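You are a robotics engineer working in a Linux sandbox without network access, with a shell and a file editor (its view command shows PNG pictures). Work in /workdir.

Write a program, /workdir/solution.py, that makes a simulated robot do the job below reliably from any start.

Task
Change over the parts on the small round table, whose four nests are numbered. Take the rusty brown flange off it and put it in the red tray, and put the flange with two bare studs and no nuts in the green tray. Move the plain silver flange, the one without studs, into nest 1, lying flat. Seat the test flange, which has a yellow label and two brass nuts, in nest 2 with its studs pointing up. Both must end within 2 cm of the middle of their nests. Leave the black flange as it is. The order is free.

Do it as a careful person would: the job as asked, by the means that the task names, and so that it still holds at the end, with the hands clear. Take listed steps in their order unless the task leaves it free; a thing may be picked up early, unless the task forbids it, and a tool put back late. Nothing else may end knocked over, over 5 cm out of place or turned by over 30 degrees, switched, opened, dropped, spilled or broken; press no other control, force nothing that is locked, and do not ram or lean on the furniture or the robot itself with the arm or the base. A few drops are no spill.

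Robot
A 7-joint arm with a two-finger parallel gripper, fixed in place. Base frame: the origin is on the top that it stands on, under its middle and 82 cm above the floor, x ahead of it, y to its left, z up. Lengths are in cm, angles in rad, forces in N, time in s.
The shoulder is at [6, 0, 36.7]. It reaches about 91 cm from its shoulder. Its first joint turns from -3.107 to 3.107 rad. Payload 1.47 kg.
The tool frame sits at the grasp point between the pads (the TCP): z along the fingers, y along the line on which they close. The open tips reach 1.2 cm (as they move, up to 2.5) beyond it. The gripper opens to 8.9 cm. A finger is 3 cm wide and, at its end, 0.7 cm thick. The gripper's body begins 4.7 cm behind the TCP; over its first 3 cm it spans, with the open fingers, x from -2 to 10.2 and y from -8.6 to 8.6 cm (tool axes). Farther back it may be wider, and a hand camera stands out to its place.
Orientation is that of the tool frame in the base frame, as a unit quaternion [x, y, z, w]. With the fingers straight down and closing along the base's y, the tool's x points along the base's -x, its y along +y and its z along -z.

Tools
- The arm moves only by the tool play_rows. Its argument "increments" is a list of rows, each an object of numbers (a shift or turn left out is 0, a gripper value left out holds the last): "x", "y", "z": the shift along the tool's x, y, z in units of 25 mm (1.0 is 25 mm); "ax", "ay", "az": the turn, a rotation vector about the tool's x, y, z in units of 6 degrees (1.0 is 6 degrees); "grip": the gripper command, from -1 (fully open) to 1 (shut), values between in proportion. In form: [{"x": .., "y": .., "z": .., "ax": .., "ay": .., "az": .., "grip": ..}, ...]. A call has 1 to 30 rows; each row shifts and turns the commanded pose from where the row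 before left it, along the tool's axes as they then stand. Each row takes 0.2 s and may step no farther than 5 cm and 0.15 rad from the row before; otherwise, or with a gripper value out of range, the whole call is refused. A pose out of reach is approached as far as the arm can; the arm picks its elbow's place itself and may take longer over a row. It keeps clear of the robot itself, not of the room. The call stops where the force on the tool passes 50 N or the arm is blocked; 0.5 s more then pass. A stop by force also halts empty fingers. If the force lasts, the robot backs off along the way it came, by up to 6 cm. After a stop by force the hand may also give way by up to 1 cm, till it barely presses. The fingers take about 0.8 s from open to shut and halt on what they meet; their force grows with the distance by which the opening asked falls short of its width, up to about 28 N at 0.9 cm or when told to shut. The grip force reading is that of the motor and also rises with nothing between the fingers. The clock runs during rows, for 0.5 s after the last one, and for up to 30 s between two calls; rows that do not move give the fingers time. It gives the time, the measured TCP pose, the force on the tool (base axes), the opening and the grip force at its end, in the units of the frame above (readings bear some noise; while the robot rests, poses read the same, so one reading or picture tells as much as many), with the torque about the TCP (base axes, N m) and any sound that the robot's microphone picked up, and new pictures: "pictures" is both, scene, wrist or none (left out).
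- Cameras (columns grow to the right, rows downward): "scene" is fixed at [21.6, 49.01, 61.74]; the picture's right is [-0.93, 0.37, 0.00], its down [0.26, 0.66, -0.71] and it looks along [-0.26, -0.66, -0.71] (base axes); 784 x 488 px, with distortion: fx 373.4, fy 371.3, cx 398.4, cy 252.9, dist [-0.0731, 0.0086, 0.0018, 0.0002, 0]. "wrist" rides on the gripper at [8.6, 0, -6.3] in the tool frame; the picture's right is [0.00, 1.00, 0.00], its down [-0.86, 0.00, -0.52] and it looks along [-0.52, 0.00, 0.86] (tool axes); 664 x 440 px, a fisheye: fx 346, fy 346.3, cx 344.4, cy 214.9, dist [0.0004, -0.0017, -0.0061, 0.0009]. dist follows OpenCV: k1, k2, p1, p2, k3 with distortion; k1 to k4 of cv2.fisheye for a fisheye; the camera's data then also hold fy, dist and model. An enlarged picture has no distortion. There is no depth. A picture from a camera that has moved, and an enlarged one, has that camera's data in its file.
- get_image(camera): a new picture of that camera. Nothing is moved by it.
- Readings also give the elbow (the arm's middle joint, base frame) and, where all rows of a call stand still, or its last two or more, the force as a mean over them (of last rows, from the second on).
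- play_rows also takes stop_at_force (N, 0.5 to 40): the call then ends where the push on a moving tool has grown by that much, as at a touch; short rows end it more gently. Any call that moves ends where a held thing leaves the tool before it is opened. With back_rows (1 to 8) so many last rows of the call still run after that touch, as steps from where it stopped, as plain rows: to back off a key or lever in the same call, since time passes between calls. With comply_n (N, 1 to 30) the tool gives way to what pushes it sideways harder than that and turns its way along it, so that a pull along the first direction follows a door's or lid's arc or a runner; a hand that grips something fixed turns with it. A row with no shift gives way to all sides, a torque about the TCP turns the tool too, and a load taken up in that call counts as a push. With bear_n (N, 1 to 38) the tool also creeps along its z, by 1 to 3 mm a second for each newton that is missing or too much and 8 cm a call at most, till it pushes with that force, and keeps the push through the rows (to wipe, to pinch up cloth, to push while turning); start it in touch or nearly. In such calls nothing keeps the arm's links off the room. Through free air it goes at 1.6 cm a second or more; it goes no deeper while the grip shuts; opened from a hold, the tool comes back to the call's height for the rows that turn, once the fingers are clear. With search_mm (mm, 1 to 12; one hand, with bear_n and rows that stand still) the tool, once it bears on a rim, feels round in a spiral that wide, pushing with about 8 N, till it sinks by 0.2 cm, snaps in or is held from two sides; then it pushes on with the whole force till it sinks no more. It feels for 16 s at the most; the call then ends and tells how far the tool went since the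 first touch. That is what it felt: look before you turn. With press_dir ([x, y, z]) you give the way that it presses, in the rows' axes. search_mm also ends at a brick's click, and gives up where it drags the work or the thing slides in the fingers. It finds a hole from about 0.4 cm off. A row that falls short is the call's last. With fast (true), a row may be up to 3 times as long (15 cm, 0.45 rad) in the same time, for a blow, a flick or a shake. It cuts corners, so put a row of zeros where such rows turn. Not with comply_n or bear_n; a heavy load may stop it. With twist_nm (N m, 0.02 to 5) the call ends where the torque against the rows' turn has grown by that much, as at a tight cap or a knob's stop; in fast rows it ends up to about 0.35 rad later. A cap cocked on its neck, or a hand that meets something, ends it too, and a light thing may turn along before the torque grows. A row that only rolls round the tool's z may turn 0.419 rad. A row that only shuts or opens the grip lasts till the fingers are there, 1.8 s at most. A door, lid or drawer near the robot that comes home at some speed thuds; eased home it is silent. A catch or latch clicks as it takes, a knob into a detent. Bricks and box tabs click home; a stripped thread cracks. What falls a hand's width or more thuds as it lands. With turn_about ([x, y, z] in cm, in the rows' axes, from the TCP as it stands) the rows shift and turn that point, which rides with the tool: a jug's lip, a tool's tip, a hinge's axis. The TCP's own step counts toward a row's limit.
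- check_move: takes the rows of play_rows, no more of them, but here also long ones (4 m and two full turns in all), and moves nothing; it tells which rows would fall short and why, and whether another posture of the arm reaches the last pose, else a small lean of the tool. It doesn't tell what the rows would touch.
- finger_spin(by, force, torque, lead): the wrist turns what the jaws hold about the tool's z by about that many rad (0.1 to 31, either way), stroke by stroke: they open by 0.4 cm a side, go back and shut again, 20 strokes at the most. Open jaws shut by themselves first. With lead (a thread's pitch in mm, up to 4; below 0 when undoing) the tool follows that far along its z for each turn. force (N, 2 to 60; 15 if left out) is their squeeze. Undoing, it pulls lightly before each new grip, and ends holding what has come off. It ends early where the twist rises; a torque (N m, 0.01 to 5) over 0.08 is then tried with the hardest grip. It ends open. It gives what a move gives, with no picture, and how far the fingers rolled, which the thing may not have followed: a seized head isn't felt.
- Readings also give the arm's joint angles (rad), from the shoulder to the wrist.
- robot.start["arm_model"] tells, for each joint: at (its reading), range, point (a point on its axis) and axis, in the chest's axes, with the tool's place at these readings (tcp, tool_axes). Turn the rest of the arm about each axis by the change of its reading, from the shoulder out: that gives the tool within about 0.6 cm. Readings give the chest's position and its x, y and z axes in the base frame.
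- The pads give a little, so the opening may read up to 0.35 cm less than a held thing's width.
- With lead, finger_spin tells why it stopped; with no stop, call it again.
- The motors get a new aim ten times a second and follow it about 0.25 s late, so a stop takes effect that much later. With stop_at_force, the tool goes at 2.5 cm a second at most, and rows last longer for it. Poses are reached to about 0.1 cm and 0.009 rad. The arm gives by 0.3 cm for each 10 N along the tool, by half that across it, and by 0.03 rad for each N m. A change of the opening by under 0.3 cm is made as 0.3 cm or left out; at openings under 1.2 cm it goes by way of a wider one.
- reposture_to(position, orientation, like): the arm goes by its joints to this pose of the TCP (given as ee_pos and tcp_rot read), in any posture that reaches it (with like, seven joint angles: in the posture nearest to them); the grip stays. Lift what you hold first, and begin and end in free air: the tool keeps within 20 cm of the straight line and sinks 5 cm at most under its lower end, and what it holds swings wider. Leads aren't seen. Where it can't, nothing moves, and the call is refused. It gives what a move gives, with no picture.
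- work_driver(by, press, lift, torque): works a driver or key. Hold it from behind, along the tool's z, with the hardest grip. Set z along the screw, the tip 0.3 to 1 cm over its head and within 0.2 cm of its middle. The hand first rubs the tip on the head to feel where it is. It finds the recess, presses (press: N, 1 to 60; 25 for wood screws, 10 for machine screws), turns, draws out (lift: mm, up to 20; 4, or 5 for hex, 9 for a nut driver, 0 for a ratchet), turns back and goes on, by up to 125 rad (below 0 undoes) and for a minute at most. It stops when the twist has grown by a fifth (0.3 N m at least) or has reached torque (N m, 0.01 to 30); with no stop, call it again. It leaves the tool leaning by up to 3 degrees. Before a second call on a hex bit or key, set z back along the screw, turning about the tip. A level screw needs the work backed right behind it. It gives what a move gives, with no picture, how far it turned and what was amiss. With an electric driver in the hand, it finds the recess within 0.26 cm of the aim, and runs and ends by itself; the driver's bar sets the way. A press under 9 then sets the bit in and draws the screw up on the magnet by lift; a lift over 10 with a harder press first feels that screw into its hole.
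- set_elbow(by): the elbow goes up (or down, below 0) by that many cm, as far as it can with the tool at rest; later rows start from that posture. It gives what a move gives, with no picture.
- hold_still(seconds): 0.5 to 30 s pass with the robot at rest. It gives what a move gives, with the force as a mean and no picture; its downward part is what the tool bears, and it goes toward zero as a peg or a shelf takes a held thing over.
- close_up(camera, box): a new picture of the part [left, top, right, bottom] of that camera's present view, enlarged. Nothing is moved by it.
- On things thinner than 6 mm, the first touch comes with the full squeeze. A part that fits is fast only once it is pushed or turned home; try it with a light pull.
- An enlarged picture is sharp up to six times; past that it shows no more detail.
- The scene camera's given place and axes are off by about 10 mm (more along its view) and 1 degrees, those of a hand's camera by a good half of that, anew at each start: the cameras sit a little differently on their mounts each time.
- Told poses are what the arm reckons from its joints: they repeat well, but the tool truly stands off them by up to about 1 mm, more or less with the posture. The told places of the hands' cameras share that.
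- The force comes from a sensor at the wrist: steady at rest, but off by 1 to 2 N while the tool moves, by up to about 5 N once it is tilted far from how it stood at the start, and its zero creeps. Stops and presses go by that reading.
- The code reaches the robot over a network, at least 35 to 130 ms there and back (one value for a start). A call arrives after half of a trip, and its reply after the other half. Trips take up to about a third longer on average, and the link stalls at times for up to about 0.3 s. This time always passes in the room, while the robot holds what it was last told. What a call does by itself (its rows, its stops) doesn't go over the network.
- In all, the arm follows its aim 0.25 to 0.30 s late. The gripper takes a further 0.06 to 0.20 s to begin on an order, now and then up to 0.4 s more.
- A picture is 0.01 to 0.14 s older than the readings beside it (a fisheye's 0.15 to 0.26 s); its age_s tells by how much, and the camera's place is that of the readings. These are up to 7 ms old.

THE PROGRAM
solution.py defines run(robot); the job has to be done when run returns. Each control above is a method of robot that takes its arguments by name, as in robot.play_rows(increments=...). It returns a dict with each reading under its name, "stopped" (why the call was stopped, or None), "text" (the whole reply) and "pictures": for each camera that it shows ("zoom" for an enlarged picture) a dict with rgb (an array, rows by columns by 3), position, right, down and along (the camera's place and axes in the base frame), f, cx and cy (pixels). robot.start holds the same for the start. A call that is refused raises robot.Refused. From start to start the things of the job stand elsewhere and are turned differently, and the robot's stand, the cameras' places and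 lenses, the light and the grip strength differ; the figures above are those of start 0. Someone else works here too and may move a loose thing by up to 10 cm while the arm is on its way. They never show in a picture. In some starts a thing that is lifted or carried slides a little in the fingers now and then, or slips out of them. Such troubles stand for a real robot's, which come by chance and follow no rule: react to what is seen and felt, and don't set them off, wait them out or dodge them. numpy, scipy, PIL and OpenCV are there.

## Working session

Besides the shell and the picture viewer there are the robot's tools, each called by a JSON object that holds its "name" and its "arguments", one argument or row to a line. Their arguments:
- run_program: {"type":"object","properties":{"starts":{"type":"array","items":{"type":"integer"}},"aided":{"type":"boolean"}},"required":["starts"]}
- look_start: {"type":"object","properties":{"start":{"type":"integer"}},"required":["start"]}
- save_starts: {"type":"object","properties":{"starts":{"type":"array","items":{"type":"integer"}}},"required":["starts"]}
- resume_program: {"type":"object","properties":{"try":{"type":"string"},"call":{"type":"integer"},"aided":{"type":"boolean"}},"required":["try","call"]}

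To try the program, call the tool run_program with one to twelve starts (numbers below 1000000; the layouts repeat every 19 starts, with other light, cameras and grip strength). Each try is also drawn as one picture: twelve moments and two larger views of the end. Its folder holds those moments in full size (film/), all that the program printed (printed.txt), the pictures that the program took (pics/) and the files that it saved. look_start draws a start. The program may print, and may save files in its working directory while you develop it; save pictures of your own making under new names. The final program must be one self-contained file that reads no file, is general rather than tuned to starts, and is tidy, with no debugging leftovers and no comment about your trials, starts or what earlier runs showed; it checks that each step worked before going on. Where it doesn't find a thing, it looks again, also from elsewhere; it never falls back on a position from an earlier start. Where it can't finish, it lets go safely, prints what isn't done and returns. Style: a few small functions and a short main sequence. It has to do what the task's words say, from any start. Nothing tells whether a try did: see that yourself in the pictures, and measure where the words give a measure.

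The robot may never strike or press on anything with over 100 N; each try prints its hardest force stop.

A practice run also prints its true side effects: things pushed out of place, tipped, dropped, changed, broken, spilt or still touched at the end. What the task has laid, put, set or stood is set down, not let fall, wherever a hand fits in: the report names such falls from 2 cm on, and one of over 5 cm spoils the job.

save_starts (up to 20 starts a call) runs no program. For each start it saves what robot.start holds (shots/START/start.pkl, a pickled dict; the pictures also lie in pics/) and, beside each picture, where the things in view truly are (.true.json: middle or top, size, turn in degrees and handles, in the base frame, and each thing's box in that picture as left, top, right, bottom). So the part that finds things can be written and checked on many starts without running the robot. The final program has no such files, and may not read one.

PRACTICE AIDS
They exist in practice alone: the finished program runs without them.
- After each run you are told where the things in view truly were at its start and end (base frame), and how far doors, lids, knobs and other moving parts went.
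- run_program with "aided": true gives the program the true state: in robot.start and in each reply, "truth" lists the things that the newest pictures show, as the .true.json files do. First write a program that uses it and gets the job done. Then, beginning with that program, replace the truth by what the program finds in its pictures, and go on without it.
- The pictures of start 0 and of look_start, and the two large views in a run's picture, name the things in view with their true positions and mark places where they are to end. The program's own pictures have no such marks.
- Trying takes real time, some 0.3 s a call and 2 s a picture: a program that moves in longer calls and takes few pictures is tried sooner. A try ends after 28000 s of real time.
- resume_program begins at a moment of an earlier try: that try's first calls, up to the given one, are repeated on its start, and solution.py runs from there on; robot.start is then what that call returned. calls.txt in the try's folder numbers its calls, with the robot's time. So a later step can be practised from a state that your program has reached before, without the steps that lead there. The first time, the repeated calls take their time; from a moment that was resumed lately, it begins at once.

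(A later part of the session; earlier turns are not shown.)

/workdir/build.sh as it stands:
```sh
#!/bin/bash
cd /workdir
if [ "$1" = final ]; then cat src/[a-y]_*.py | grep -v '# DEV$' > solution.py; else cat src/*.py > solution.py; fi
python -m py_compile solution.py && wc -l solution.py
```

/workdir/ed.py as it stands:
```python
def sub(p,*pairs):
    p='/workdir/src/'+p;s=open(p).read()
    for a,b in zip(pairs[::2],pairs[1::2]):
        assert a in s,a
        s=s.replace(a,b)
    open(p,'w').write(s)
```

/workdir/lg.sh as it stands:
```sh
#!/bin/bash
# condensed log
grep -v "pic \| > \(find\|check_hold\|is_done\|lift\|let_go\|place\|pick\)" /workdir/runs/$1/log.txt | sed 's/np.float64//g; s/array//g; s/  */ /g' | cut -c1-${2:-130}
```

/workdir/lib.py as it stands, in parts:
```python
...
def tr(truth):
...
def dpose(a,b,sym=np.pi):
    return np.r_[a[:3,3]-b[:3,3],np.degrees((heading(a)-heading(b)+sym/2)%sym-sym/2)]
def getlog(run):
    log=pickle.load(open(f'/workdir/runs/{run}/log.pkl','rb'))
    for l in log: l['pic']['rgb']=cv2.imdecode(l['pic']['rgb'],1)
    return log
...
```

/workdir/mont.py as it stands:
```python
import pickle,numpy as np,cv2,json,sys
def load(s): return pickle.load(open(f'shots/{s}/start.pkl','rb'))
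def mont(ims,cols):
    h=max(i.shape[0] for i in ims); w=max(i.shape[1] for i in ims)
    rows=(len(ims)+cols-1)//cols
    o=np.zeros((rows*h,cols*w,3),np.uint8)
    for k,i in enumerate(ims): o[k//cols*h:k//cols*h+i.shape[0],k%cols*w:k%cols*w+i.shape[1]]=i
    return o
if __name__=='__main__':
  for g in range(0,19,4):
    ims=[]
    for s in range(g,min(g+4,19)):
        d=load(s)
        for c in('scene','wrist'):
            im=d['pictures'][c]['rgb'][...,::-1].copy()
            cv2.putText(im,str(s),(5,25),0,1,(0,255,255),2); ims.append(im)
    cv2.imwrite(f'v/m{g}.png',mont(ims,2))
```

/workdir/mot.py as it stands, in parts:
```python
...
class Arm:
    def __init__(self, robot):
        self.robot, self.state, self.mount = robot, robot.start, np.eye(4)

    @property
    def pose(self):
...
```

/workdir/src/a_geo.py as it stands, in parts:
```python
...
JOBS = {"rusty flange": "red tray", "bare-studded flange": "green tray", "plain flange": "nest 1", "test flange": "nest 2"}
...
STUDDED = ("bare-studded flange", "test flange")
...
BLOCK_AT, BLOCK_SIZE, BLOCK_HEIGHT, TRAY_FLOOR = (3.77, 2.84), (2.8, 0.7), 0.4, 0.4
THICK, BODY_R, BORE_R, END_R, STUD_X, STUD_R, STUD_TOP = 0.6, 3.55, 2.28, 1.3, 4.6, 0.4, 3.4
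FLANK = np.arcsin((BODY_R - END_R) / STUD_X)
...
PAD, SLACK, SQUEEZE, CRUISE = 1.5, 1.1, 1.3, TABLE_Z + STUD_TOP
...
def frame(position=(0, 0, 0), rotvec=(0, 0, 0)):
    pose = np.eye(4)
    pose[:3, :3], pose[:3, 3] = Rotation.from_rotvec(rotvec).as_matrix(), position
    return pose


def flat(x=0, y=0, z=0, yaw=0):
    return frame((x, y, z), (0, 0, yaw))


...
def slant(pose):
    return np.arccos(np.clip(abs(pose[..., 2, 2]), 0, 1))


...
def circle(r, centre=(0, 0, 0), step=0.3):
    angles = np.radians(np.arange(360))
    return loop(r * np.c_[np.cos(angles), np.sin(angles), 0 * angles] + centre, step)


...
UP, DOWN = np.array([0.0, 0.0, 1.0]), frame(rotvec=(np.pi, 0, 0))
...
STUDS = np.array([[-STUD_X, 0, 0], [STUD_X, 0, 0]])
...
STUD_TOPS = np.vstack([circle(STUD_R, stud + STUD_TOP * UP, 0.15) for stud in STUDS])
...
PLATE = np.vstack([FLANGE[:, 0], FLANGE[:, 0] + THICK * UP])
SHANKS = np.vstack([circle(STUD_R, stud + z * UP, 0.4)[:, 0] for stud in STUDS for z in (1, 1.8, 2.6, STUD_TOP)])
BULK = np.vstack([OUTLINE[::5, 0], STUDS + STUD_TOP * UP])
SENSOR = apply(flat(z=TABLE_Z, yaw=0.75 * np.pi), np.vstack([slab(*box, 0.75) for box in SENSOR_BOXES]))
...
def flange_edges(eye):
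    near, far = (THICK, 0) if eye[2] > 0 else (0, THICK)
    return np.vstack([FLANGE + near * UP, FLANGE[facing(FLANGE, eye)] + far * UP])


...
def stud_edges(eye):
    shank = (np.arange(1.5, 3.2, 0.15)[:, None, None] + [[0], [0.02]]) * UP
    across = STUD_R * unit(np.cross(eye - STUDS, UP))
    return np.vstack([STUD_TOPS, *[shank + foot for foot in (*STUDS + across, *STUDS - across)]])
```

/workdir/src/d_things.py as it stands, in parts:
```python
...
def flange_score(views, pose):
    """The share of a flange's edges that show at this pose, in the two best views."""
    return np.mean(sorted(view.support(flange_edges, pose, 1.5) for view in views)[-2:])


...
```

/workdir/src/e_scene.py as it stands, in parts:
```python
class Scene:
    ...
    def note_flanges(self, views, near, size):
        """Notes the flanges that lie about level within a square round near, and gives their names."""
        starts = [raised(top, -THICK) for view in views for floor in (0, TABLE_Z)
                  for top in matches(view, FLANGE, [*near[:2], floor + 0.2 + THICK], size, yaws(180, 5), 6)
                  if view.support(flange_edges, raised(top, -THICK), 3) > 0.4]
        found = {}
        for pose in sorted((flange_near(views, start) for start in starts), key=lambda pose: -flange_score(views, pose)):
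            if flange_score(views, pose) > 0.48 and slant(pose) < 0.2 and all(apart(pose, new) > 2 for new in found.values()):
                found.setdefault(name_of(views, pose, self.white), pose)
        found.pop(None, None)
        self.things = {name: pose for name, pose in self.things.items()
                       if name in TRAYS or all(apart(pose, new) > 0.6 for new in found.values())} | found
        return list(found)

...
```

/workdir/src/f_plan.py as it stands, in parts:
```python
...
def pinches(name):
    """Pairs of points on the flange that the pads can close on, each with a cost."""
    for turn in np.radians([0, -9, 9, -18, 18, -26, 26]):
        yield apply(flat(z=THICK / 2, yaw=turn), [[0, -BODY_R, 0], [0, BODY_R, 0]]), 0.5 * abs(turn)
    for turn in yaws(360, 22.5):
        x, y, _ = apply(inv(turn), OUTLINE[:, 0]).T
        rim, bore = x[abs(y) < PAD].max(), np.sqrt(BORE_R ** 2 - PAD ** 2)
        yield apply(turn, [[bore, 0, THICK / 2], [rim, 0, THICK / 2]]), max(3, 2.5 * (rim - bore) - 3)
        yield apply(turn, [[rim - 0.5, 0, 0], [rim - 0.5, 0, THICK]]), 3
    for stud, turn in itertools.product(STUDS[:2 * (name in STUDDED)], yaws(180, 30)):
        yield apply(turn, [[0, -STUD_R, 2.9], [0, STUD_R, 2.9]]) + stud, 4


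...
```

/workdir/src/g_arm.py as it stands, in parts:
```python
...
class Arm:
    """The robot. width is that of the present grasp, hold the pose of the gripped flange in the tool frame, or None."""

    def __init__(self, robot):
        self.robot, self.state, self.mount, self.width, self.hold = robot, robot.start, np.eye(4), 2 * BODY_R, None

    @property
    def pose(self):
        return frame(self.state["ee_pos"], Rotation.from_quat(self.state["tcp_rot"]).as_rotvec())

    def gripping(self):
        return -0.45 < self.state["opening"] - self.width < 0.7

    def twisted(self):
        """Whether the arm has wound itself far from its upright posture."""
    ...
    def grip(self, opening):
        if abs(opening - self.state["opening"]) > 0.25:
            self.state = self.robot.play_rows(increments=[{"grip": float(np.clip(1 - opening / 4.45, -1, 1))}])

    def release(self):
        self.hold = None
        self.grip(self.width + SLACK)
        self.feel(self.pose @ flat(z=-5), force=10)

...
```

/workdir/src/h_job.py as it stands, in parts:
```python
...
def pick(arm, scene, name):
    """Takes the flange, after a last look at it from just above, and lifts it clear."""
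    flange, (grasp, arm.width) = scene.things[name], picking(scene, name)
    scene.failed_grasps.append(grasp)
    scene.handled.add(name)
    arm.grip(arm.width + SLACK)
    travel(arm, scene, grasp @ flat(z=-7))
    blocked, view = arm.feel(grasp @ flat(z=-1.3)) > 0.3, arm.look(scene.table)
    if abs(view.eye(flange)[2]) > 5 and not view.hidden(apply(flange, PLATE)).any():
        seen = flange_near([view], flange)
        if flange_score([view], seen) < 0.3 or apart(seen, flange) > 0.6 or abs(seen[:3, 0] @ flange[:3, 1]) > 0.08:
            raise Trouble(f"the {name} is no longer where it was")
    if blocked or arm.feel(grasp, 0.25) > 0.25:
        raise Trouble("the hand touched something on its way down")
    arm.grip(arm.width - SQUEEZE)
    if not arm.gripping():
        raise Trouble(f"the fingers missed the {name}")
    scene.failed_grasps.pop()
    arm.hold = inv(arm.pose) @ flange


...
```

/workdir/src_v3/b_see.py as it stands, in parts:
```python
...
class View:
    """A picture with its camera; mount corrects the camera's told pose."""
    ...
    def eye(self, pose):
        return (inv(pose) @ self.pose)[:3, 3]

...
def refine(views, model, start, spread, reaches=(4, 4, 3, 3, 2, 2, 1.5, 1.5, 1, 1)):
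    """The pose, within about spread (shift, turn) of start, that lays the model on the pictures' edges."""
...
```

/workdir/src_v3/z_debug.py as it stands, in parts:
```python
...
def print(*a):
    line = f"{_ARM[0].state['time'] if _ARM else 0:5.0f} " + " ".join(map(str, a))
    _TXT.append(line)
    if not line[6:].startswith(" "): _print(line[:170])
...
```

View /workdir/v/a.png

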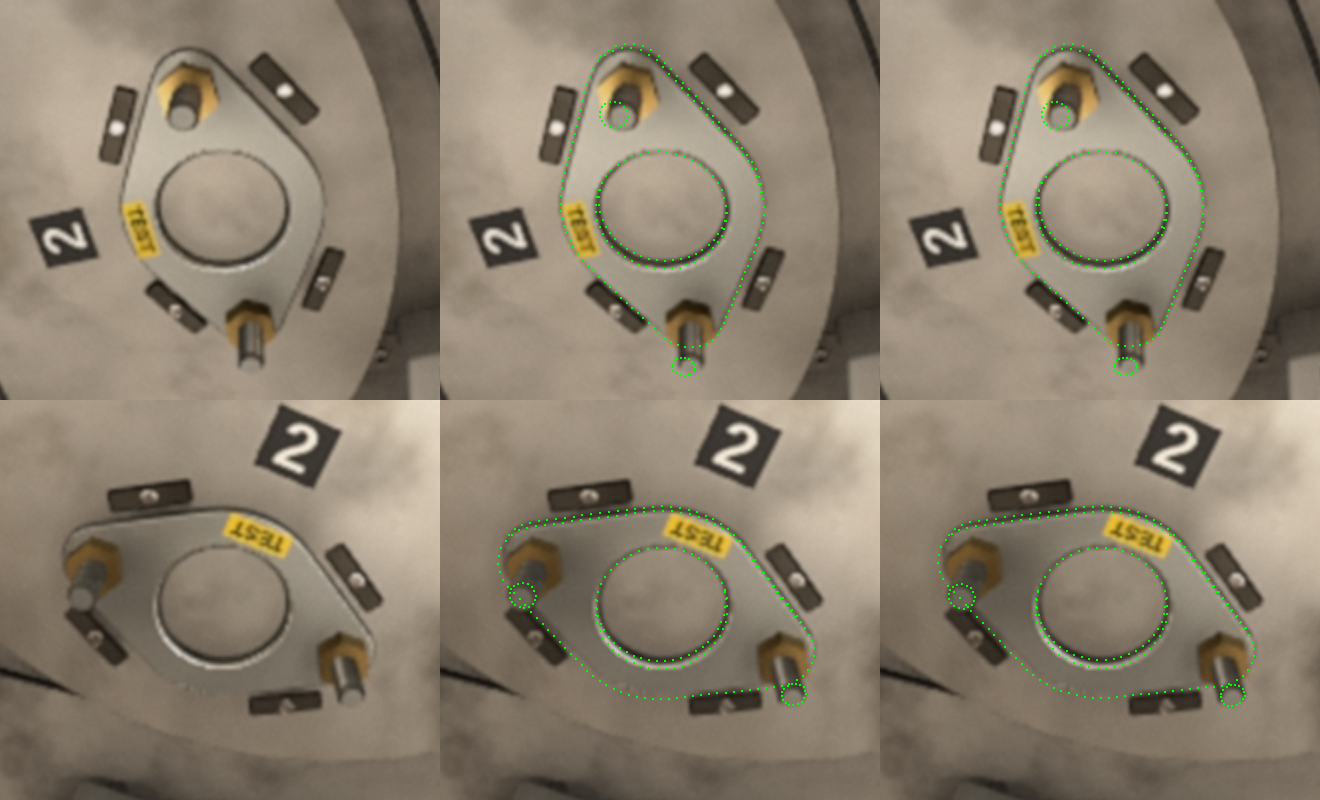

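```bash
cd /workdir; cat > t28.py <<'E'
from lib import *
import sys
def studded_edges(eye): return np.vstack([flange_edges(eye), stud_edges(eye)])
leans = [(0, 0, 0), (0.1, 0, 0), (-0.1, 0, 0), (0, 0.07, 0), (0, -0.07, 0)]
S=[1, 1, 0.15, 0.1, 0.1, 0.1]
rows=[]
for run in sys.argv[1:]:
    log=getlog(run)
    for a,b in zip(log,log[1:]):
        if not(a['tag'].startswith('find<') and b['tag']==a['tag'] and a['truth'] and b['truth'] and abs(b['time']-a['time'])<8): continue
        T=tr(b['truth']); views=None
        for n in JOBS:
            if n in T and T['tilt '+n]<12 and norm(T[n][:3,3]-(a['pose'][:3,3]+b['pose'][:3,3])/2+[0,0,15.5])<4.5 and n in tr(a['truth']):
                views=views or [View(l['pic'],l['mount']) for l in (a,b)]
                st=T[n]@flat(0.15,-0.1,0,0.02)
                fits=[refine(views, flange_edges, st @ frame(rotvec=lean), S) for lean in leans]
                sc=[flange_score(views,p) for p in fits]
                p0=fits[int(np.argmax(sc))]
                p1=fits[int(np.argmax(np.array(sc)-0.3*slant(np.array(fits))))]
                p2,p3=[refine(views,studded_edges,p,S) if n in STUDDED else p for p in (p0,p1)]
                rows.append((run,b['time'],n,T['tilt '+n],[np.degrees(slant(p)) for p in (p0,p1,p2,p3)],[norm(dpose(p,T[n])[:2]) for p in (p0,p1,p2,p3)],[dpose(p,T[n])[2] for p in (p0,p1,p2,p3)]))
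pickle.dump(rows,open('t28.pkl','wb'))
for n in JOBS:
  for lab,f in (('flat',lambda t:t<1),('tilted',lambda t:t>=1)):
    r=[x for x in rows if x[2]==n and f(x[3])]
    if not r: continue
    e=np.array([np.array(x[4])-x[3] for x in r])
    print(n,lab,len(r),'tilt rms',np.sqrt((e**2).mean(0)),'max',abs(e).max(0),'xy',np.mean([x[5] for x in r],0),'z',np.std([x[6] for x in r],0))
E
python t28.py $(ls runs | grep '^01[0-3]_')
```

```text
rusty flange flat 66 tilt rms [0.72 0.68 0.72 0.68] max [1.21 1.21 1.21 1.21] xy [0.15 0.15 0.15 0.15] z [0.05 0.05 0.05 0.05]
rusty flange tilted 10 tilt rms [0.37 0.3  0.37 0.3 ] max [0.74 0.55 0.74 0.55] xy [0.15 0.15 0.15 0.15] z [0.06 0.06 0.06 0.06]
bare-studded flange flat 77 tilt rms [0.83 0.74 0.6  0.6 ] max [3.41 3.15 2.1  2.1 ] xy [0.14 0.14 0.14 0.14] z [0.05 0.05 0.06 0.06]
bare-studded flange tilted 9 tilt rms [0.75 0.52 0.94 0.92] max [1.4  1.18 1.93 1.88] xy [0.13 0.13 0.13 0.13] z [0.04 0.04 0.05 0.05]
plain flange flat 61 tilt rms [0.79 0.69 0.79 0.69] max [1.65 1.65 1.65 1.65] xy [0.14 0.14 0.14 0.14] z [0.06 0.06 0.06 0.06]
plain flange tilted 2 tilt rms [0.36 0.36 0.36 0.36] max [0.4 0.4 0.4 0.4] xy [0.14 0.14 0.14 0.14] z [0.06 0.06 0.06 0.06]
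test flange flat 62 tilt rms [0.78 0.67 0.51 0.51] max [1.73 1.49 1.02 1.02] xy [0.15 0.15 0.14 0.14] z [0.05 0.04 0.06 0.06]
test flange tilted 7 tilt rms [0.74 0.83 0.34 0.33] max [1.24 1.59 0.81 0.78] xy [0.18 0.18 0.18 0.18] z [0.06 0.06 0.06 0.06]
```

```bash
cd /workdir; cat > t29.py <<'E'
from lib import *
def studded_edges(eye): return np.vstack([flange_edges(eye), stud_edges(eye)])
leans = [(0, 0, 0), (0.1, 0, 0), (-0.1, 0, 0), (0, 0.07, 0), (0, -0.07, 0)]
S=[1, 1, 0.15, 0.1, 0.1, 0.1]
log=getlog('017_start130')
for i,x in ((55,54.7),(58,54.7),(62,54.2),(68,54.7),(71,54.7),(75,54.2)):
    views=[View(l['pic'],l['mount']) for l in log[i:i+2]]
    st=flat(x,-41.7,7.0,np.radians(89.5))
    fits=[refine(views, flange_edges, st @ frame(rotvec=lean), S) for lean in leans]
    sc=[flange_score(views,p) for p in fits]
    p0=fits[int(np.argmax(sc))]
    p1=fits[int(np.argmax(np.array(sc)-0.3*slant(np.array(fits))))]
    p2,p3=[refine(views,studded_edges,p,S) for p in (p0,p1)]
    print(i,np.degrees([slant(p) for p in (p0,p1,p2,p3)]),np.array([p[2,3] for p in (p0,p1,p2,p3)]))
E
python t29.py; python - <<'E'
import pickle,numpy as np
np.set_printoptions(precision=2,suppress=True)
for r in pickle.load(open('/workdir/t28.pkl','rb')):
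    if r[2].startswith('bare') and (r[3]>=1 or max(r[4])>1.7): print(r[0],r[1],r[3],np.array(r[4]))
E
```

```text
55 [3.94 3.58 0.56 0.54] [6.94 6.94 6.91 6.91]
58 [4.35 2.71 0.72 0.68] [6.97 6.95 6.93 6.93]
62 [0.51 0.51 0.2  0.2 ] [6.79 6.79 6.78 6.78]
68 [4.04 0.92 0.75 0.54] [6.97 6.92 6.94 6.93]
71 [2.67 1.55 0.37 0.36] [6.86 6.85 6.84 6.83]
75 [0.4  0.4  0.36 0.36] [6.81 6.81 6.82 6.82]
011_start34 187.8 3 [3.75 3.47 4.02 4.  ]
011_start34 192.8 3 [2.88 2.88 3.47 3.47]
011_start4 113.6 4 [3.09 2.82 3.88 3.87]
012_start14 117.2 3 [4.21 3.34 4.15 4.08]
012_start14 149.2 3 [2.98 2.98 3.75 3.75]
012_start14 193.4 0 [0.47 0.47 2.1  2.1 ]
012_start14 198.4 0 [2.39 1.93 1.44 1.44]
012_start18 113.5 0 [3.41 3.15 0.86 0.85]
012_start8 233.7 3 [2.71 2.57 2.71 2.71]
012_start8 238.6 3 [3.12 3.12 3.18 3.18]
013_start0 116.9 3 [3.35 2.44 4.02 3.98]
013_start3 178.8 3 [4.4  3.44 4.93 4.88]
```

```bash
cd /workdir; python - <<'E'
from ed import sub
sub('a_geo.py',
'''STUD_R, STUD_TOP = 0.6, 3.55, 2.28, 1.3, 4.6, 0.4, 3.4''','''STUD_R, STUD_TOP, NUT_R, NUT_TOP = 0.6, 3.55, 2.28, 1.3, 4.6, 0.4, 3.4, 0.9, 1.4''',
'''SHANKS = np.vstack([circle(STUD_R, stud + z * UP, 0.4)[:, 0] for stud in STUDS for z in (1, 1.8, 2.6, STUD_TOP)])
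''','''SHANKS = np.vstack([circle(r, stud + z * UP, 0.4)[:, 0] for stud in STUDS
                    for r, z in ((NUT_R, NUT_TOP), (STUD_R, 2), (STUD_R, 2.7), (STUD_R, STUD_TOP))])
''',
'''    return np.vstack([STUD_TOPS, *[shank + foot for foot in (*STUDS + across, *STUDS - across)]])
''','''    return np.vstack([STUD_TOPS, *[shank + foot for foot in (*STUDS + across, *STUDS - across)]])


def studded_edges(eye):
    return np.vstack([flange_edges(eye), stud_edges(eye)])
''')
sub('e_scene.py','''        found.pop(None, None)
''','''        found.pop(None, None)
        for name in found.keys() & STUDDED:
            found[name] = refine(views, studded_edges, found[name], [1, 1, 0.15, 0.1, 0.1, 0.1])
''')
sub('f_plan.py','[[0, -STUD_R, 2.9], [0, STUD_R, 2.9]]','[[0, -STUD_R, STUD_TOP], [0, STUD_R, STUD_TOP]]')
sub('g_arm.py','''    def gripping(self):
        return -0.45 < self.state["opening"] - self.width < 0.7
''','''    def gripping(self):
        """Whether something keeps the fingers from shutting as far as they were told."""
        return self.state["opening"] > max(self.width - SQUEEZE + 0.4, 0.15)
''','''    def release(self):
''','''    def close(self):
        """Shuts the fingers and tells whether what they met is as wide as expected."""
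        self.grip(self.width - SQUEEZE)
        excess = self.state["opening"] - self.width
        self.width += max(excess, 0)
        return -0.45 < excess < 0.7

    def release(self):
''')
sub('h_job.py','''    arm.grip(arm.width - SQUEEZE)
    if not arm.gripping():
''','''    if not arm.close():
''')
E
./build.sh; python t10.py 15 2>&1 | tail -7 | cut -c1-200
```

```text
1146 solution.py
       bare-studded flange to [65.82 -8.16  0.9 ] 0.5 z [12, 12, 12, 12, 12, 12, 12, 12, 12, 12, 12, 9, 6] tips -0.5 reach True 0.2 s
   grasp cost (np.float64(7.1), np.float64(1.0), array([ 60.3, -41.5,   8.6, -52.6,   0. ,   0. ]))
       plain flange to [ 47.5 -28.7   6.9] 0.8 z [12, 12, 12, 12, 12, 12, 12, 12, 12, 12, 13, 13, 13, 13, 13] tips -0.1 reach True 0.2 s
   grasp cost (np.float64(0.8), np.float64(5.2), array([85.2, -2.6,  4.5,  1.9, 23. ,  0. ]))
       test flange to [81.5  5.5  0. ] 12.5 z [6, 6, 6, 6, 6, 6] tips 1.62 reach True 0.4 s
   grasp cost (np.float64(7.1), np.float64(2.4), array([82.4,  5.5,  2.1, -4.1, 16. ,  0. ]))
       test flange to [ 34.7 -41.5   6.9] 1.6 z [8, 12, 12, 12, 13, 13, 13, 13, 13, 13, 13, 13, 13, 13, 13, 13, 13, 13, 13, 13, 13, 13, 13, 13, 13, 13, 13, 13, 13] tips -0.1 reach True 0.4 s
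```

```bash
cd /workdir; python - <<'E'
from ed import sub
sub('g_arm.py','''        return self.state["opening"] > max(self.width - SQUEEZE + 0.4, 0.15)
''','''        return self.state["opening"] > max(self.asked + 0.4, 0.15)
''','''    def close(self):
        """Shuts the fingers and tells whether what they met is as wide as expected."""
        self.grip(self.width - SQUEEZE)
        excess = self.state["opening"] - self.width
        self.width += max(excess, 0)
        return -0.45 < excess < 0.7

    def release(self):
        self.hold = None
        self.grip(self.width + SLACK)
''','''    def release(self):
        """Opens the fingers a little wider than what is between them, and draws back."""
        self.hold = None
        self.grip(max(self.width, self.state["opening"] if self.gripping() else 0) + SLACK)
''','''        if abs(opening - self.state["opening"]) > 0.25:
''','''        if abs(opening - self.asked) > 0.25:
            self.asked = opening
''','''        self.robot, self.state, self.mount, self.width, self.hold = robot, robot.start, np.eye(4), 2 * BODY_R, None
''','''        self.robot, self.state, self.mount = robot, robot.start, np.eye(4)
        self.asked, self.width, self.hold = robot.start["opening"], 2 * BODY_R, None
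''','''    """The robot. width is that of the present grasp, hold the pose of the gripped flange in the tool frame, or None."""
''','''    """The robot. asked is the opening last asked for, width that of the present grasp, and hold the pose of the
    gripped flange in the tool frame, or None."""
''')
sub('h_job.py','''    if not arm.close():
''','''    arm.grip(arm.width - SQUEEZE)
    if not -0.45 < arm.state["opening"] - arm.width < 0.7:
''')
E
./build.sh; sed -n 1,60p src/g_arm.py | grep -n "grip"
```

```text
1144 solution.py
7:    gripped flange in the tool frame, or None."""
17:    def gripping(self):
34:            if self.hold is not None and ("left the tool" in (self.state["stopped"] or "") or not self.gripping()):
50:    def grip(self, opening):
53:            self.state = self.robot.play_rows(increments=[{"grip": float(np.clip(1 - opening / 4.45, -1, 1))}])
58:        self.grip(max(self.width, self.state["opening"] if self.gripping() else 0) + SLACK)
```

{"name": "run_program", "arguments": {
  "starts": [129,130,148,167],
  "aided": true
}}

```text
start 129: the program ran to its end; ended at 524 s after 236 calls; force stops 0; side effects: none; picture: runs/018_start129/film.png
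truly, at the start (base frame, cm): rusty flange middle [47.5, -28.7, 7.1], turned -180.0 degrees; red scrap tray top [32.7, -3.7, 0.3], turned -107.0 degrees; zinc-plated flange middle [60.3, -41.5, 7.1], turned 90.0 degrees; round table nest one top [47.5, -28.7, 6.8], turned 180.0 degrees; bare studded flange middle [34.7, -41.2, 8.5], turned -90.0 degrees; green tray top [66.3, -10.1, 0.3], turned 104.0 degrees; studded test flange middle [90.3, -2.6, 1.7], turned -180.0 degrees; round table nest two top [34.7, -41.5, 6.8], turned -90.0 degrees; blackened flange middle [47.5, -54.3, 7.1], turned 0.0 degrees; scale pan middle [10.0, -54.2, 4.9], slid to -0.0 (shut 0.0, open 0.8); scale power button middle [7.8, -43.6, 4.1], slid to -0.0 (shut 0.0, open 0.4); counting scale middle [10.0, -50.7, 1.8], turned 180.0 degrees; scale tare button middle [3.2, -43.6, 4.1], slid to -0.0 (shut 0.0, open 0.4); round table power switch middle [25.2, -23.1, 5.2], turned to 0.0 degrees (shut 0.0, open 90.0); round table index button middle [19.1, -23.1, 4.5], slid to -0.0 (shut 0.0, open 0.4); stud middle [7.0, -33.2, 1.1], turned -95.0 degrees
truly, at the end (base frame, cm): rusty flange middle [33.7, 0.3, 0.7], turned -150.0 degrees; red scrap tray top [32.7, -3.7, 0.3], turned -107.0 degrees; zinc-plated flange middle [47.6, -28.8, 7.1], turned 180.0 degrees; round table nest one top [47.5, -28.7, 6.8], turned 180.0 degrees; bare studded flange middle [65.9, -8.2, 2.1], turned 0.0 degrees; green tray top [66.3, -10.1, 0.3], turned 104.0 degrees; studded test flange middle [34.8, -41.6, 8.5], turned 90.0 degrees; round table nest two top [34.7, -41.5, 6.8], turned -90.0 degrees; blackened flange middle [47.5, -54.3, 7.1], turned 0.0 degrees; brass nut middle [34.8, -37.0, 7.8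], turned 90.0 degrees; brass nut middle [34.8, -46.2, 7.8], turned 90.0 degrees; round table power switch middle [25.2, -23.1, 5.2], turned to 0.0 degrees (shut 0.0, open 90.0); round table index button middle [19.1, -23.1, 4.5], slid to -0.0 (shut 0.0, open 0.4); small round table middle [47.5, -41.5, 6.2], turned to -0.0 degrees (shut 0.0, open 360.0); scale power button middle [7.8, -43.6, 4.1], slid to -0.0 (shut 0.0, open 0.4); stud middle [7.5, -31.1, 2.0], turned -177.0 degrees
truly, parts that move: scale pan slides from 0 (shut) to 8 (open) mm: -0 at the start, -0 to -0 on the way, -0 at the end; scale power button slides from 0 (shut) to 4 (open) mm: -0 at the start, -0 to -0 on the way, -0 at the end; scale tare button slides from 0 (shut) to 4 (open) mm: -0 at the start, -0 to -0 on the way, -0 at the end; round table power switch turns from 0 (shut) to 90 (open) degrees: 0 at the start, 0 to 0 on the way, 0 at the end; round table index button slides from 0 (shut) to 4 (open) mm: -0 at the start, -0 to -0 on the way, -0 at the end; small round table turns from 0 (shut) to 360 (open) degrees: -0 at the start, -0 to -0 on the way, -0 at the end; gauge plunger slides from 0 (shut) to 70 (open) mm: 0 at the start, 0 to 0 on the way, 0 at the end
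  524 All four flanges are in place.

start 130: the program ran to its end; ended at 407 s after 176 calls; force stops 0; side effects: none; picture: runs/018_start130/film.png
truly, at the start (base frame, cm): rusty flange middle [66.5, -30.2, 7.3], turned 26.0 degrees; red scrap tray top [35.9, -2.9, 0.3], turned -87.0 degrees; zinc-plated flange middle [77.9, -37.7, 7.1], turned 89.0 degrees; round table nest one top [67.5, -28.7, 6.8], turned 180.0 degrees; bare studded flange middle [54.8, -41.2, 8.5], turned -90.0 degrees; green tray top [92.4, -18.8, 0.3], turned 175.0 degrees; studded test flange middle [83.5, 5.2, 1.7], turned 180.0 degrees; round table nest two top [54.7, -41.5, 6.8], turned -90.0 degrees; blackened flange middle [71.2, -51.9, 7.1], turned 56.0 degrees; red scrap tray middle [35.9, -2.9, 4.5], turned -87.0 degrees; round table power switch middle [45.2, -23.1, 5.2], turned to 0.0 degrees (shut 0.0, open 90.0); round table index button middle [39.1, -23.1, 4.5], slid to -0.0 (shut 0.0, open 0.4); brass nut middle [78.9, 5.2, 1.0], turned 180.0 degrees; stud middle [27.0, -28.8, 1.1], turned 85.0 degrees; stud middle [27.5, -31.1, 2.0], turned -177.0 degrees; stud middle [26.1, -30.0, 2.1], turned -2.0 degrees
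truly, at the end (base frame, cm): rusty flange middle [35.7, 1.3, 0.7], turned 60.0 degrees; red scrap tray top [35.9, -2.9, 0.3], turned -87.0 degrees; zinc-plated flange middle [67.5, -28.7, 7.1], turned 179.0 degrees; round table nest one top [67.5, -28.7, 6.8], turned 180.0 degrees; bare studded flange middle [86.6, -18.3, 2.1], turned -29.0 degrees; green tray top [92.4, -18.8, 0.3], turned 175.0 degrees; studded test flange middle [54.8, -41.7, 8.5], turned 90.0 degrees; round table nest two top [54.7, -41.5, 6.8], turned -90.0 degrees; blackened flange middle [71.2, -51.9, 7.1], turned 56.0 degrees; round table index button middle [39.1, -23.1, 4.5], slid to -0.0 (shut 0.0, open 0.4); round table power switch middle [45.2, -23.1, 5.2], turned to 0.0 degrees (shut 0.0, open 90.0); brass nut middle [54.8, -37.1, 7.8], turned 90.0 degrees; stud middle [27.5, -31.1, 2.0], turned -177.0 degrees; stud middle [26.1, -30.0, 2.1], turned -2.0 degrees; steel cup middle [27.0, -31.0, 2.5], turned 180.0 degrees; stud middle [27.0, -28.8, 1.1], turned 85.0 degrees
truly, parts that move: round table power switch turns from 0 (shut) to 90 (open) degrees: 0 at the start, 0 to 0 on the way, 0 at the end; round table index button slides from 0 (shut) to 4 (open) mm: -0 at the start, -0 to -0 on the way, -0 at the end; small round table turns from 0 (shut) to 360 (open) degrees: 0 at the start, 0 to 0 on the way, -0 at the end; scale pan slides from 0 (shut) to 8 (open) mm: -0 at the start, -0 to -0 on the way, -0 at the end; scale power button slides from 0 (shut) to 4 (open) mm: -0 at the start, -0 to -0 on the way, -0 at the end; gauge plunger slides from 0 (shut) to 70 (open) mm: 0 at the start, 0 to 0 on the way, 0 at the end; scale tare button slides from 0 (shut) to 4 (open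) mm: -0 at the start, -0 to -0 on the way, -0 at the end
  407 All four flanges are in place.

start 148: the program ran to its end; ended at 497 s after 224 calls; force stops 0; side effects: none; picture: runs/018_start148/film.png
truly, at the start (base frame, cm): rusty flange middle [47.5, -28.7, 7.1], turned 180.0 degrees; red scrap tray top [32.7, -3.7, 0.3], turned -107.0 degrees; zinc-plated flange middle [60.3, -41.5, 7.1], turned 90.0 degrees; round table nest one top [47.5, -28.7, 6.8], turned 180.0 degrees; bare studded flange middle [34.7, -41.2, 8.5], turned -90.0 degrees; green tray top [66.3, -10.1, 0.3], turned 104.0 degrees; studded test flange middle [90.3, -2.6, 1.7], turned 180.0 degrees; round table nest two top [34.7, -41.5, 6.8], turned -90.0 degrees; blackened flange middle [47.5, -54.3, 7.1], turned 0.0 degrees; round table power switch middle [25.2, -23.1, 5.2], turned to 0.0 degrees (shut 0.0, open 90.0); red scrap tray middle [32.7, -3.7, 4.5], turned -107.0 degrees; small round table middle [47.5, -41.5, 6.2], turned to -0.0 degrees (shut 0.0, open 360.0); round table index button middle [19.1, -23.1, 4.5], slid to -0.0 (shut 0.0, open 0.4); green tray middle [66.3, -10.1, 2.0], turned 104.0 degrees
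truly, at the end (base frame, cm): rusty flange middle [33.8, 0.2, 0.7], turned -150.0 degrees; red scrap tray top [32.7, -3.7, 0.3], turned -107.0 degrees; zinc-plated flange middle [47.6, -28.9, 7.1], turned 179.0 degrees; round table nest one top [47.5, -28.7, 6.8], turned 180.0 degrees; bare studded flange middle [66.0, -8.2, 2.1], turned 0.0 degrees; green tray top [66.3, -10.1, 0.3], turned 104.0 degrees; studded test flange middle [34.8, -41.6, 8.5], turned 90.0 degrees; round table nest two top [34.7, -41.5, 6.8], turned -90.0 degrees; blackened flange middle [47.5, -54.3, 7.1], turned 0.0 degrees; brass nut middle [34.8, -37.0, 7.8], turned 90.0 degrees; brass nut middle [34.8, -46.2, 7.8], turned 90.0 degrees; round table power switch middle [25.2, -23.1, 5.2], turned to 0.0 degrees (shut 0.0, open 90.0); round table index button middle [19.1, -23.1, 4.5], slid to -0.0 (shut 0.0, open 0.4); small round table middle [47.5, -41.5, 6.2], turned to -0.0 degrees (shut 0.0, open 360.0); scale power button middle [7.8, -43.6, 4.1], slid to -0.0 (shut 0.0, open 0.4); stud middle [7.5, -31.1, 2.0], turned -177.0 degrees
truly, parts that move: round table power switch turns from 0 (shut) to 90 (open) degrees: 0 at the start, 0 to 0 on the way, 0 at the end; small round table turns from 0 (shut) to 360 (open) degrees: -0 at the start, -0 to -0 on the way, -0 at the end; round table index button slides from 0 (shut) to 4 (open) mm: -0 at the start, -0 to -0 on the way, -0 at the end; scale power button slides from 0 (shut) to 4 (open) mm: -0 at the start, -0 to -0 on the way, -0 at the end; scale pan slides from 0 (shut) to 8 (open) mm: -0 at the start, -0 to -0 on the way, -0 at the end; scale tare button slides from 0 (shut) to 4 (open) mm: -0 at the start, -0 to -0 on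 the way, -0 at the end
  497 All four flanges are in place.

start 167: the program ran to its end; ended at 610 s after 277 calls; force stops 0; side effects: none; picture: runs/018_start167/film.png
truly, at the start (base frame, cm): rusty flange middle [47.5, -28.7, 7.1], turned -180.0 degrees; red scrap tray top [32.7, -3.7, 0.3], turned -107.0 degrees; zinc-plated flange middle [60.3, -41.5, 7.1], turned 90.0 degrees; round table nest one top [47.5, -28.7, 6.8], turned 180.0 degrees; bare studded flange middle [34.7, -41.2, 8.5], turned -90.0 degrees; green tray top [66.3, -10.1, 0.3], turned 104.0 degrees; studded test flange middle [90.3, -2.6, 1.7], turned -180.0 degrees; round table nest two top [34.7, -41.5, 6.8], turned -90.0 degrees; blackened flange middle [47.5, -54.3, 7.1], turned 0.0 degrees; scale power button middle [7.8, -43.6, 4.1], slid to -0.0 (shut 0.0, open 0.4); round table index button middle [19.1, -23.1, 4.5], slid to -0.0 (shut 0.0, open 0.4); scale tare button middle [3.2, -43.6, 4.1], slid to -0.0 (shut 0.0, open 0.4); round table power switch middle [25.2, -23.1, 5.2], turned to 0.0 degrees (shut 0.0, open 90.0); stud middle [7.5, -31.1, 2.0], turned -177.0 degrees; steel cup middle [7.0, -31.0, 2.5], turned 180.0 degrees; stud middle [6.1, -29.9, 2.1], turned -2.0 degrees
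truly, at the end (base frame, cm): rusty flange middle [33.7, 0.4, 0.7], turned -150.0 degrees; red scrap tray top [32.7, -3.7, 0.3], turned -107.0 degrees; zinc-plated flange middle [47.7, -28.8, 7.1], turned 179.0 degrees; round table nest one top [47.5, -28.7, 6.8], turned 180.0 degrees; bare studded flange middle [66.9, -12.1, 2.1], turned 1.0 degrees; green tray top [66.6, -10.1, 0.3], turned 105.0 degrees; studded test flange middle [34.8, -41.6, 8.5], turned 90.0 degrees; round table nest two top [34.7, -41.5, 6.8], turned -90.0 degrees; blackened flange middle [47.5, -54.3, 7.1], turned 0.0 degrees; brass nut middle [34.8, -37.0, 7.8], turned 90.0 degrees; brass nut middle [34.9, -46.2, 7.8], turned 90.0 degrees; round table power switch middle [25.2, -23.1, 5.2], turned to 0.0 degrees (shut 0.0, open 90.0); round table index button middle [19.1, -23.1, 4.5], slid to -0.0 (shut 0.0, open 0.4); small round table middle [47.5, -41.5, 6.2], turned to -0.0 degrees (shut 0.0, open 360.0); scale power button middle [7.8, -43.6, 4.1], slid to -0.0 (shut 0.0, open 0.4); stud middle [7.5, -31.1, 2.0], turned -177.0 degrees
truly, parts that move: scale power button slides from 0 (shut) to 4 (open) mm: -0 at the start, -0 to -0 on the way, -0 at the end; round table index button slides from 0 (shut) to 4 (open) mm: -0 at the start, -0 to -0 on the way, -0 at the end; scale tare button slides from 0 (shut) to 4 (open) mm: -0 at the start, -0 to -0 on the way, -0 at the end; round table power switch turns from 0 (shut) to 90 (open) degrees: 0 at the start, 0 to 0 on the way, 0 at the end; gauge plunger slides from 0 (shut) to 70 (open) mm: 0 at the start, 0 to 0 on the way, 0 at the end; scale pan slides from 0 (shut) to 8 (open) mm: -0 at the start, -0 to -0 on the way, -0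 at the end; small round table turns from 0 (shut) to 360 (open) degrees: -0 at the start, -0 to -0 on the way, -0 at the end
  109 Trouble: the rusty flange is no longer where it was
  148 ! stopped in row 1: the held thing left the tool; the commanded pose is now the measured one [] [46.67, -40.89, 10.54] [-0.5, 0.1, -0.3] [-0.92, 0.663, 0.141, 1.794
  148 Trouble: the flange slipped out
  483 ! stopped in row 13: the held thing left the tool; the commanded pose is now the measured one [] [70.58, -20.09, 12.85] [-0.7, -0.2, -0.3] [-0.026, 0.812, -0.312, 1
  483 Trouble: the flange slipped out
  610 All four flanges are in place.
```

```bash
cd /workdir; ./lg.sh 018_start129 110 | awk '$1>335 && $1<470'; echo; ./lg.sh 018_start167 110 | awk '$1>478 && $1<560'; python - <<'E'
from lib import *
for run in ('018_start167','013_start16'):
    last=None
    for l in getlog(run):
        T=tr(l['truth'])
        if 'green tray' in T:
            p=T['green tray'][:2,3]
            if last is None or norm(p-last)>0.05: print(run,l['time'],l['tag'][:30],p)
            last=p
E
```

```text
 365 find [90.36, -2.61, 0.0, -0.36, 0.72]
 365 grasp cost ((0.8), (5.2), ([85.3, -2.6, 4.6, 1.6, 23. , 0.2]))
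 379 felt short 0.12 [85.27, -2.57, 5.25] [0.0, 0.1, -2.0]
 381 check_hold ([2.33, -0.01, 6.45, -0.49, 26.09], 0.89, [0.0, -0.3, -2.1])
 383 check_hold ([1.97, -0.01, 6.65, -0.12, 30.16], 0.89, [0.1, 0.0, -2.2])
 385 check_hold ([1.84, 0.04, 6.79, -0.04, 31.49], 0.89, [-0.1, 0.0, -2.3])
 390 felt short 1.04 [76.67, 5.23, 4.87] [-0.1, -0.1, -2.0]
 404 find [82.14, 5.38, -0.0, 0.76, 0.37]
 404 seat [-46.96 47.14 -6.8 88.99 0.37]
 404 is_done False
 423 find [82.14, 5.38, 0.01, 0.57, 0.19]
 423 grasp cost ((7.1), (2.9), ([82.7, 5.4, 2.1, -3.5, 16. , -0.1]))
 436 felt short 0.15 [82.65, 5.28, 2.91] [-0.3, -0.1, -2.1]
 438 check_hold ([-1.23, 0.01, 2.02, -0.32, 17.76], 7.08, [-0.4, 0.4, -2.5])
 446 check_hold ([-1.39, -0.09, 1.88, 0.26, 16.71], 7.08, [-0.5, 0.6, -2.2])
 449 check_hold ([-1.37, -0.11, 1.88, 0.24, 16.76], 7.08, [-0.7, 0.5, -2.6])
 453 felt short 0.94 [34.83, -42.22, 9.03] [-0.6, 0.5, -2.1]
 465 find [34.94, -41.65, 6.88, 90.29, 0.7]
 465 seat [ 0.16 0.08 0.08 -0.38 0.7 ]
 465 is_done True

 480 check_hold ([-1.3, 0.1, 2.01, -0.43, 17.03], 7.1, [-0.3, 0.0, -3.1])
 483 ! stopped in row 13: the held thing left the tool; the commanded pose is now the measured one [] [70.58, 
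 483 Trouble: the flange slipped out
 507 find [68.42, -18.84, 0.72, 169.48, 5.34]
 507 grasp cost ((1.8), (5.7), ([ 68.9, -16.5, 3.6, 4. , 0. , -5. ]))
 526 check_hold ([-0.08, 2.63, 2.66, 178.48, 4.34], 1.99, [-0.1, -0.2, -3.0])
 531 check_hold ([-0.22, 2.51, 2.66, 179.1, 5.31], 1.99, [-0.6, -0.3, -2.9])
 533 check_hold ([-0.2, 2.54, 2.65, 179.15, 5.22], 1.99, [-0.6, -0.4, -3.0])
 538 felt short 1.1 [37.37, -41.48, 9.62] [-0.7, -0.4, -3.0]
 551 find [34.91, -41.68, 6.87, 90.14, 0.67]
 551 seat [ 0.15 0.09 0.07 -0.34 0.67]
 551 is_done True
018_start167 11.4 find_table [ 66.3 -10.1]
018_start167 496.2 inspect_goal<transfer<change_o [ 66.6 -10.1]
013_start16 10.8 find_table [ 92.4 -18.8]
013_start16 202.2 find<is_done<transfer [ 92.4 -18.9]
```

```bash
cd /workdir; cat > audit.py <<'E'
import sys,re,ast,numpy as np
for run in sys.argv[1:]:
    last,why,name,out={}, {}, None, []
    lines=open(f'/workdir/runs/{run}/log.txt').read().split('\n'); inplace=False; felt=None; cur=None
    for l in lines:
        t=l[:5].strip()
        m=re.search(r"> (\w+) \['(.*?)'\]",l)
        if m:
            if inplace and m[1] in('is_done',):
                if felt is None or not 0.55<felt<1.35: out.append(f"t{t} {cur} set down, felt {felt}")
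                inplace=False
            if m[1]=='find': name=m[2]
            if m[1]=='pick': cur=m[2]
            if m[1]=='place': why[m[2]]='place'; inplace=True; felt=None
        m=re.search(r"felt short ([\d.]+)",l)
        if m and inplace and (felt is None or float(m[1])>0.4): felt=float(m[1])
        if 'Trouble' in l:
            inplace=False
            if 'slipped' in l: why[cur]='slip'
            elif 'no longer' in l: why[cur]='moved'
            else: out.append(l.strip()[:90])
        if 'Traceback' in l: out.append('CRASH')
        m=re.search(r"\s find (\[.*\])",l)
        if m:
            p=np.array(ast.literal_eval(m[1])[:3])
            if name in last:
                d=np.linalg.norm(p-last[name]); w=why.get(name)
                if d>1 and w is None or w=='moved' and not 1<d<10.8: out.append(f"t{t} {name} jumped {d:.1f} ({w})")
            last[name]=p; why.pop(name,None)
        m=re.search(r"seat \[(.*)\]",l)
        if m:
            s=[float(x) for x in m[1].split()]
            if np.hypot(*s[:2])<8 and (np.hypot(*s[:2])>.45 or s[4]>2.3 or s[2]>.2): out.append(f"t{t} seat {s}")
    print(run,'; '.join(out))
E
python audit.py $(ls runs | grep '^01[34578]_')
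```

```text
013_start0 t440 seat [1.0, 0.47, 0.1, 0.12, 2.48]; t481 test flange set down, felt 0.39
013_start1 169 Trouble: the arm fell short
013_start16 t256 plain flange set down, felt 1.46
013_start17 
013_start3 t426 test flange set down, felt 0.36
013_start6 
014_start100 t657 test flange set down, felt 0.45
014_start101 t409 test flange set down, felt 0.52
014_start102 
014_start103 t505 test flange set down, felt 0.27
014_start104 
014_start105 t614 test flange set down, felt 0.14
014_start106 t713 test flange set down, felt 0.24
015_start107 
015_start109 
015_start110 428 Trouble: the fingers missed the test flange; t453 test flange jumped 67.9 (None)
015_start111 t354 plain flange set down, felt 0.47
015_start112 t479 test flange set down, felt 0.51
015_start113 
017_start114 
017_start115 t416 test flange set down, felt 0.52
017_start116 
017_start117 
017_start118 
017_start129 353 Trouble: the fingers missed the test flange; t378 test flange jumped 68.3 (None); t418 seat [0.09, -0.02, 0.08, 0.84, 2.31]
017_start130 t298 plain flange set down, felt 0.33; t375 seat [-0.03, 0.06, 0.15, 0.36, 4.33]; 401 Trouble: the fingers missed the test flange; t461 seat [0.07, 0.06, 0.16, 0.06, 4.02]; 488 Trouble: the fingers missed the test flange; 524 Trouble: the fingers missed the test flange
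018_start129 
018_start130 t264 plain flange set down, felt 0.41
018_start148 
018_start167 
```

```bash
cd /workdir; ./lg.sh 014_start105 120 | awk '$1>585 && $1<630'; ./lg.sh 014_start106 120 | awk '$1>680 && $1<728';  ./lg.sh 014_start103 120 | awk '$1>470 && $1<520'; ./lg.sh 013_start0 120 | awk '$1>400 && $1<495'
```

```text
 586 find [41.47, -15.12, 6.8, -0.26, 0.63]
 586 grasp cost 2.7 ((7.1), (1.3), ([ 41.5, -15.1, 8.6, 13.8, -0. , 0.6]))
 600 check_hold ([-0.12, -0.11, 1.83, -9.8, 1.16], 7.24, [0.4, -0.2, -2.7])
 602 check_hold ([-0.11, -0.11, 1.85, -10.16, 0.94], 7.24, [0.4, -0.2, -2.4])
 604 felt short 0.14 [41.54, -15.17, 10.59] [0.3, -0.2, -2.7]
 604 check_hold ([-0.12, -0.08, 1.88, -10.51, 1.05], 7.24, [0.3, -0.2, -2.7])
 609 felt short 0.36 [41.55, -15.25, 8.66] [0.3, 0.0, -2.4]
 623 find [41.57, -15.19, 6.87, -1.79, 1.1]
 623 seat [ 0.07 -0.04 0.07 -1.44 1.1 ]
 623 is_done True
 695 check_hold ([-0.3, -0.06, 1.75, -10.05, 2.02], 7.24, [-0.1, 0.4, -2.7])
 701 check_hold ([-0.44, -0.03, 1.75, -9.95, 1.87], 7.24, [-0.1, 0.4, -2.7])
 703 check_hold ([-0.45, -0.02, 1.8, -9.81, 1.09], 7.24, [0.0, 0.4, -2.4])
 709 felt short 0.24 [41.83, 4.81, 8.71] [-0.1, 0.4, -2.7]
 721 find [41.59, 4.92, 6.99, -1.16, 2.11]
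 721 seat [ 0.17 0.09 0.19 -0.89 2.1 ]
 721 is_done True
 486 check_hold ([-0.29, 0.05, 1.93, -9.7, 1.46], 7.23, [-0.3, -0.3, -2.7])
 492 check_hold ([-0.11, 0.18, 1.81, -10.69, 1.6], 7.23, [-0.2, 0.0, -2.3])
 495 check_hold ([-0.13, 0.18, 1.85, -10.95, 1.57], 7.23, [-0.4, -0.2, -2.4])
 500 felt short 0.27 [41.63, -10.21, 8.73] [0.0, -0.2, -2.8]
 514 find [41.66, -10.29, 6.78, -2.32, 0.48]
 514 seat [ 0.18 0.04 -0.02 -2.27 0.48]
 514 is_done True
 410 check_hold ([1.12, -0.03, 0.8, 28.74, 28.85], 7.12, [0.1, -0.7, -0.4])
 420 check_hold ([1.12, -0.03, 0.8, 28.74, 28.85], 7.08, [-0.5, -0.8, -2.8])
 422 check_hold ([1.12, -0.03, 0.8, 28.74, 28.85], 7.08, [-0.3, -1.2, -2.6])
 427 felt short 0.7 [41.99, -14.96, 9.48] [-0.5, -1.3, -2.8]
 440 find [42.57, -14.75, 6.9, 0.3, 2.48]
 440 seat [1. 0.47 0.1 0.12 2.48]
 440 is_done False
 454 find [42.53, -14.76, 6.89, 0.2, 2.06]
 454 grasp cost 4.2 ((7.1), (1.8), ([ 41.5, -14.7, 8.7, 13.7, 0. , -1.9]))
 466 felt short 0.13 [41.59, -14.71, 9.44] [-0.7, 0.0, -2.5]
 468 check_hold ([0.87, -0.01, 1.74, -9.76, 1.24], 7.24, [-0.6, 0.0, -2.6])
 470 check_hold ([0.84, -0.02, 1.73, -10.49, 1.33], 7.24, [-0.7, -0.1, -2.4])
 471 check_hold ([0.79, -0.03, 1.74, -10.67, 1.79], 7.24, [-0.5, 0.2, -2.3])
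 476 felt short 0.39 [40.75, -15.06, 8.81] [-0.6, 0.3, -2.5]
 490 find [41.64, -15.26, 6.78, -0.87, 0.06]
 490 seat [ 0.08 -0.05 -0.02 -1.04 0.06]
 490 is_done True
```

```bash
cd /workdir; rm -rf src_v4; cp -r src src_v4; ./build.sh
```

```text
1144 solution.py
```

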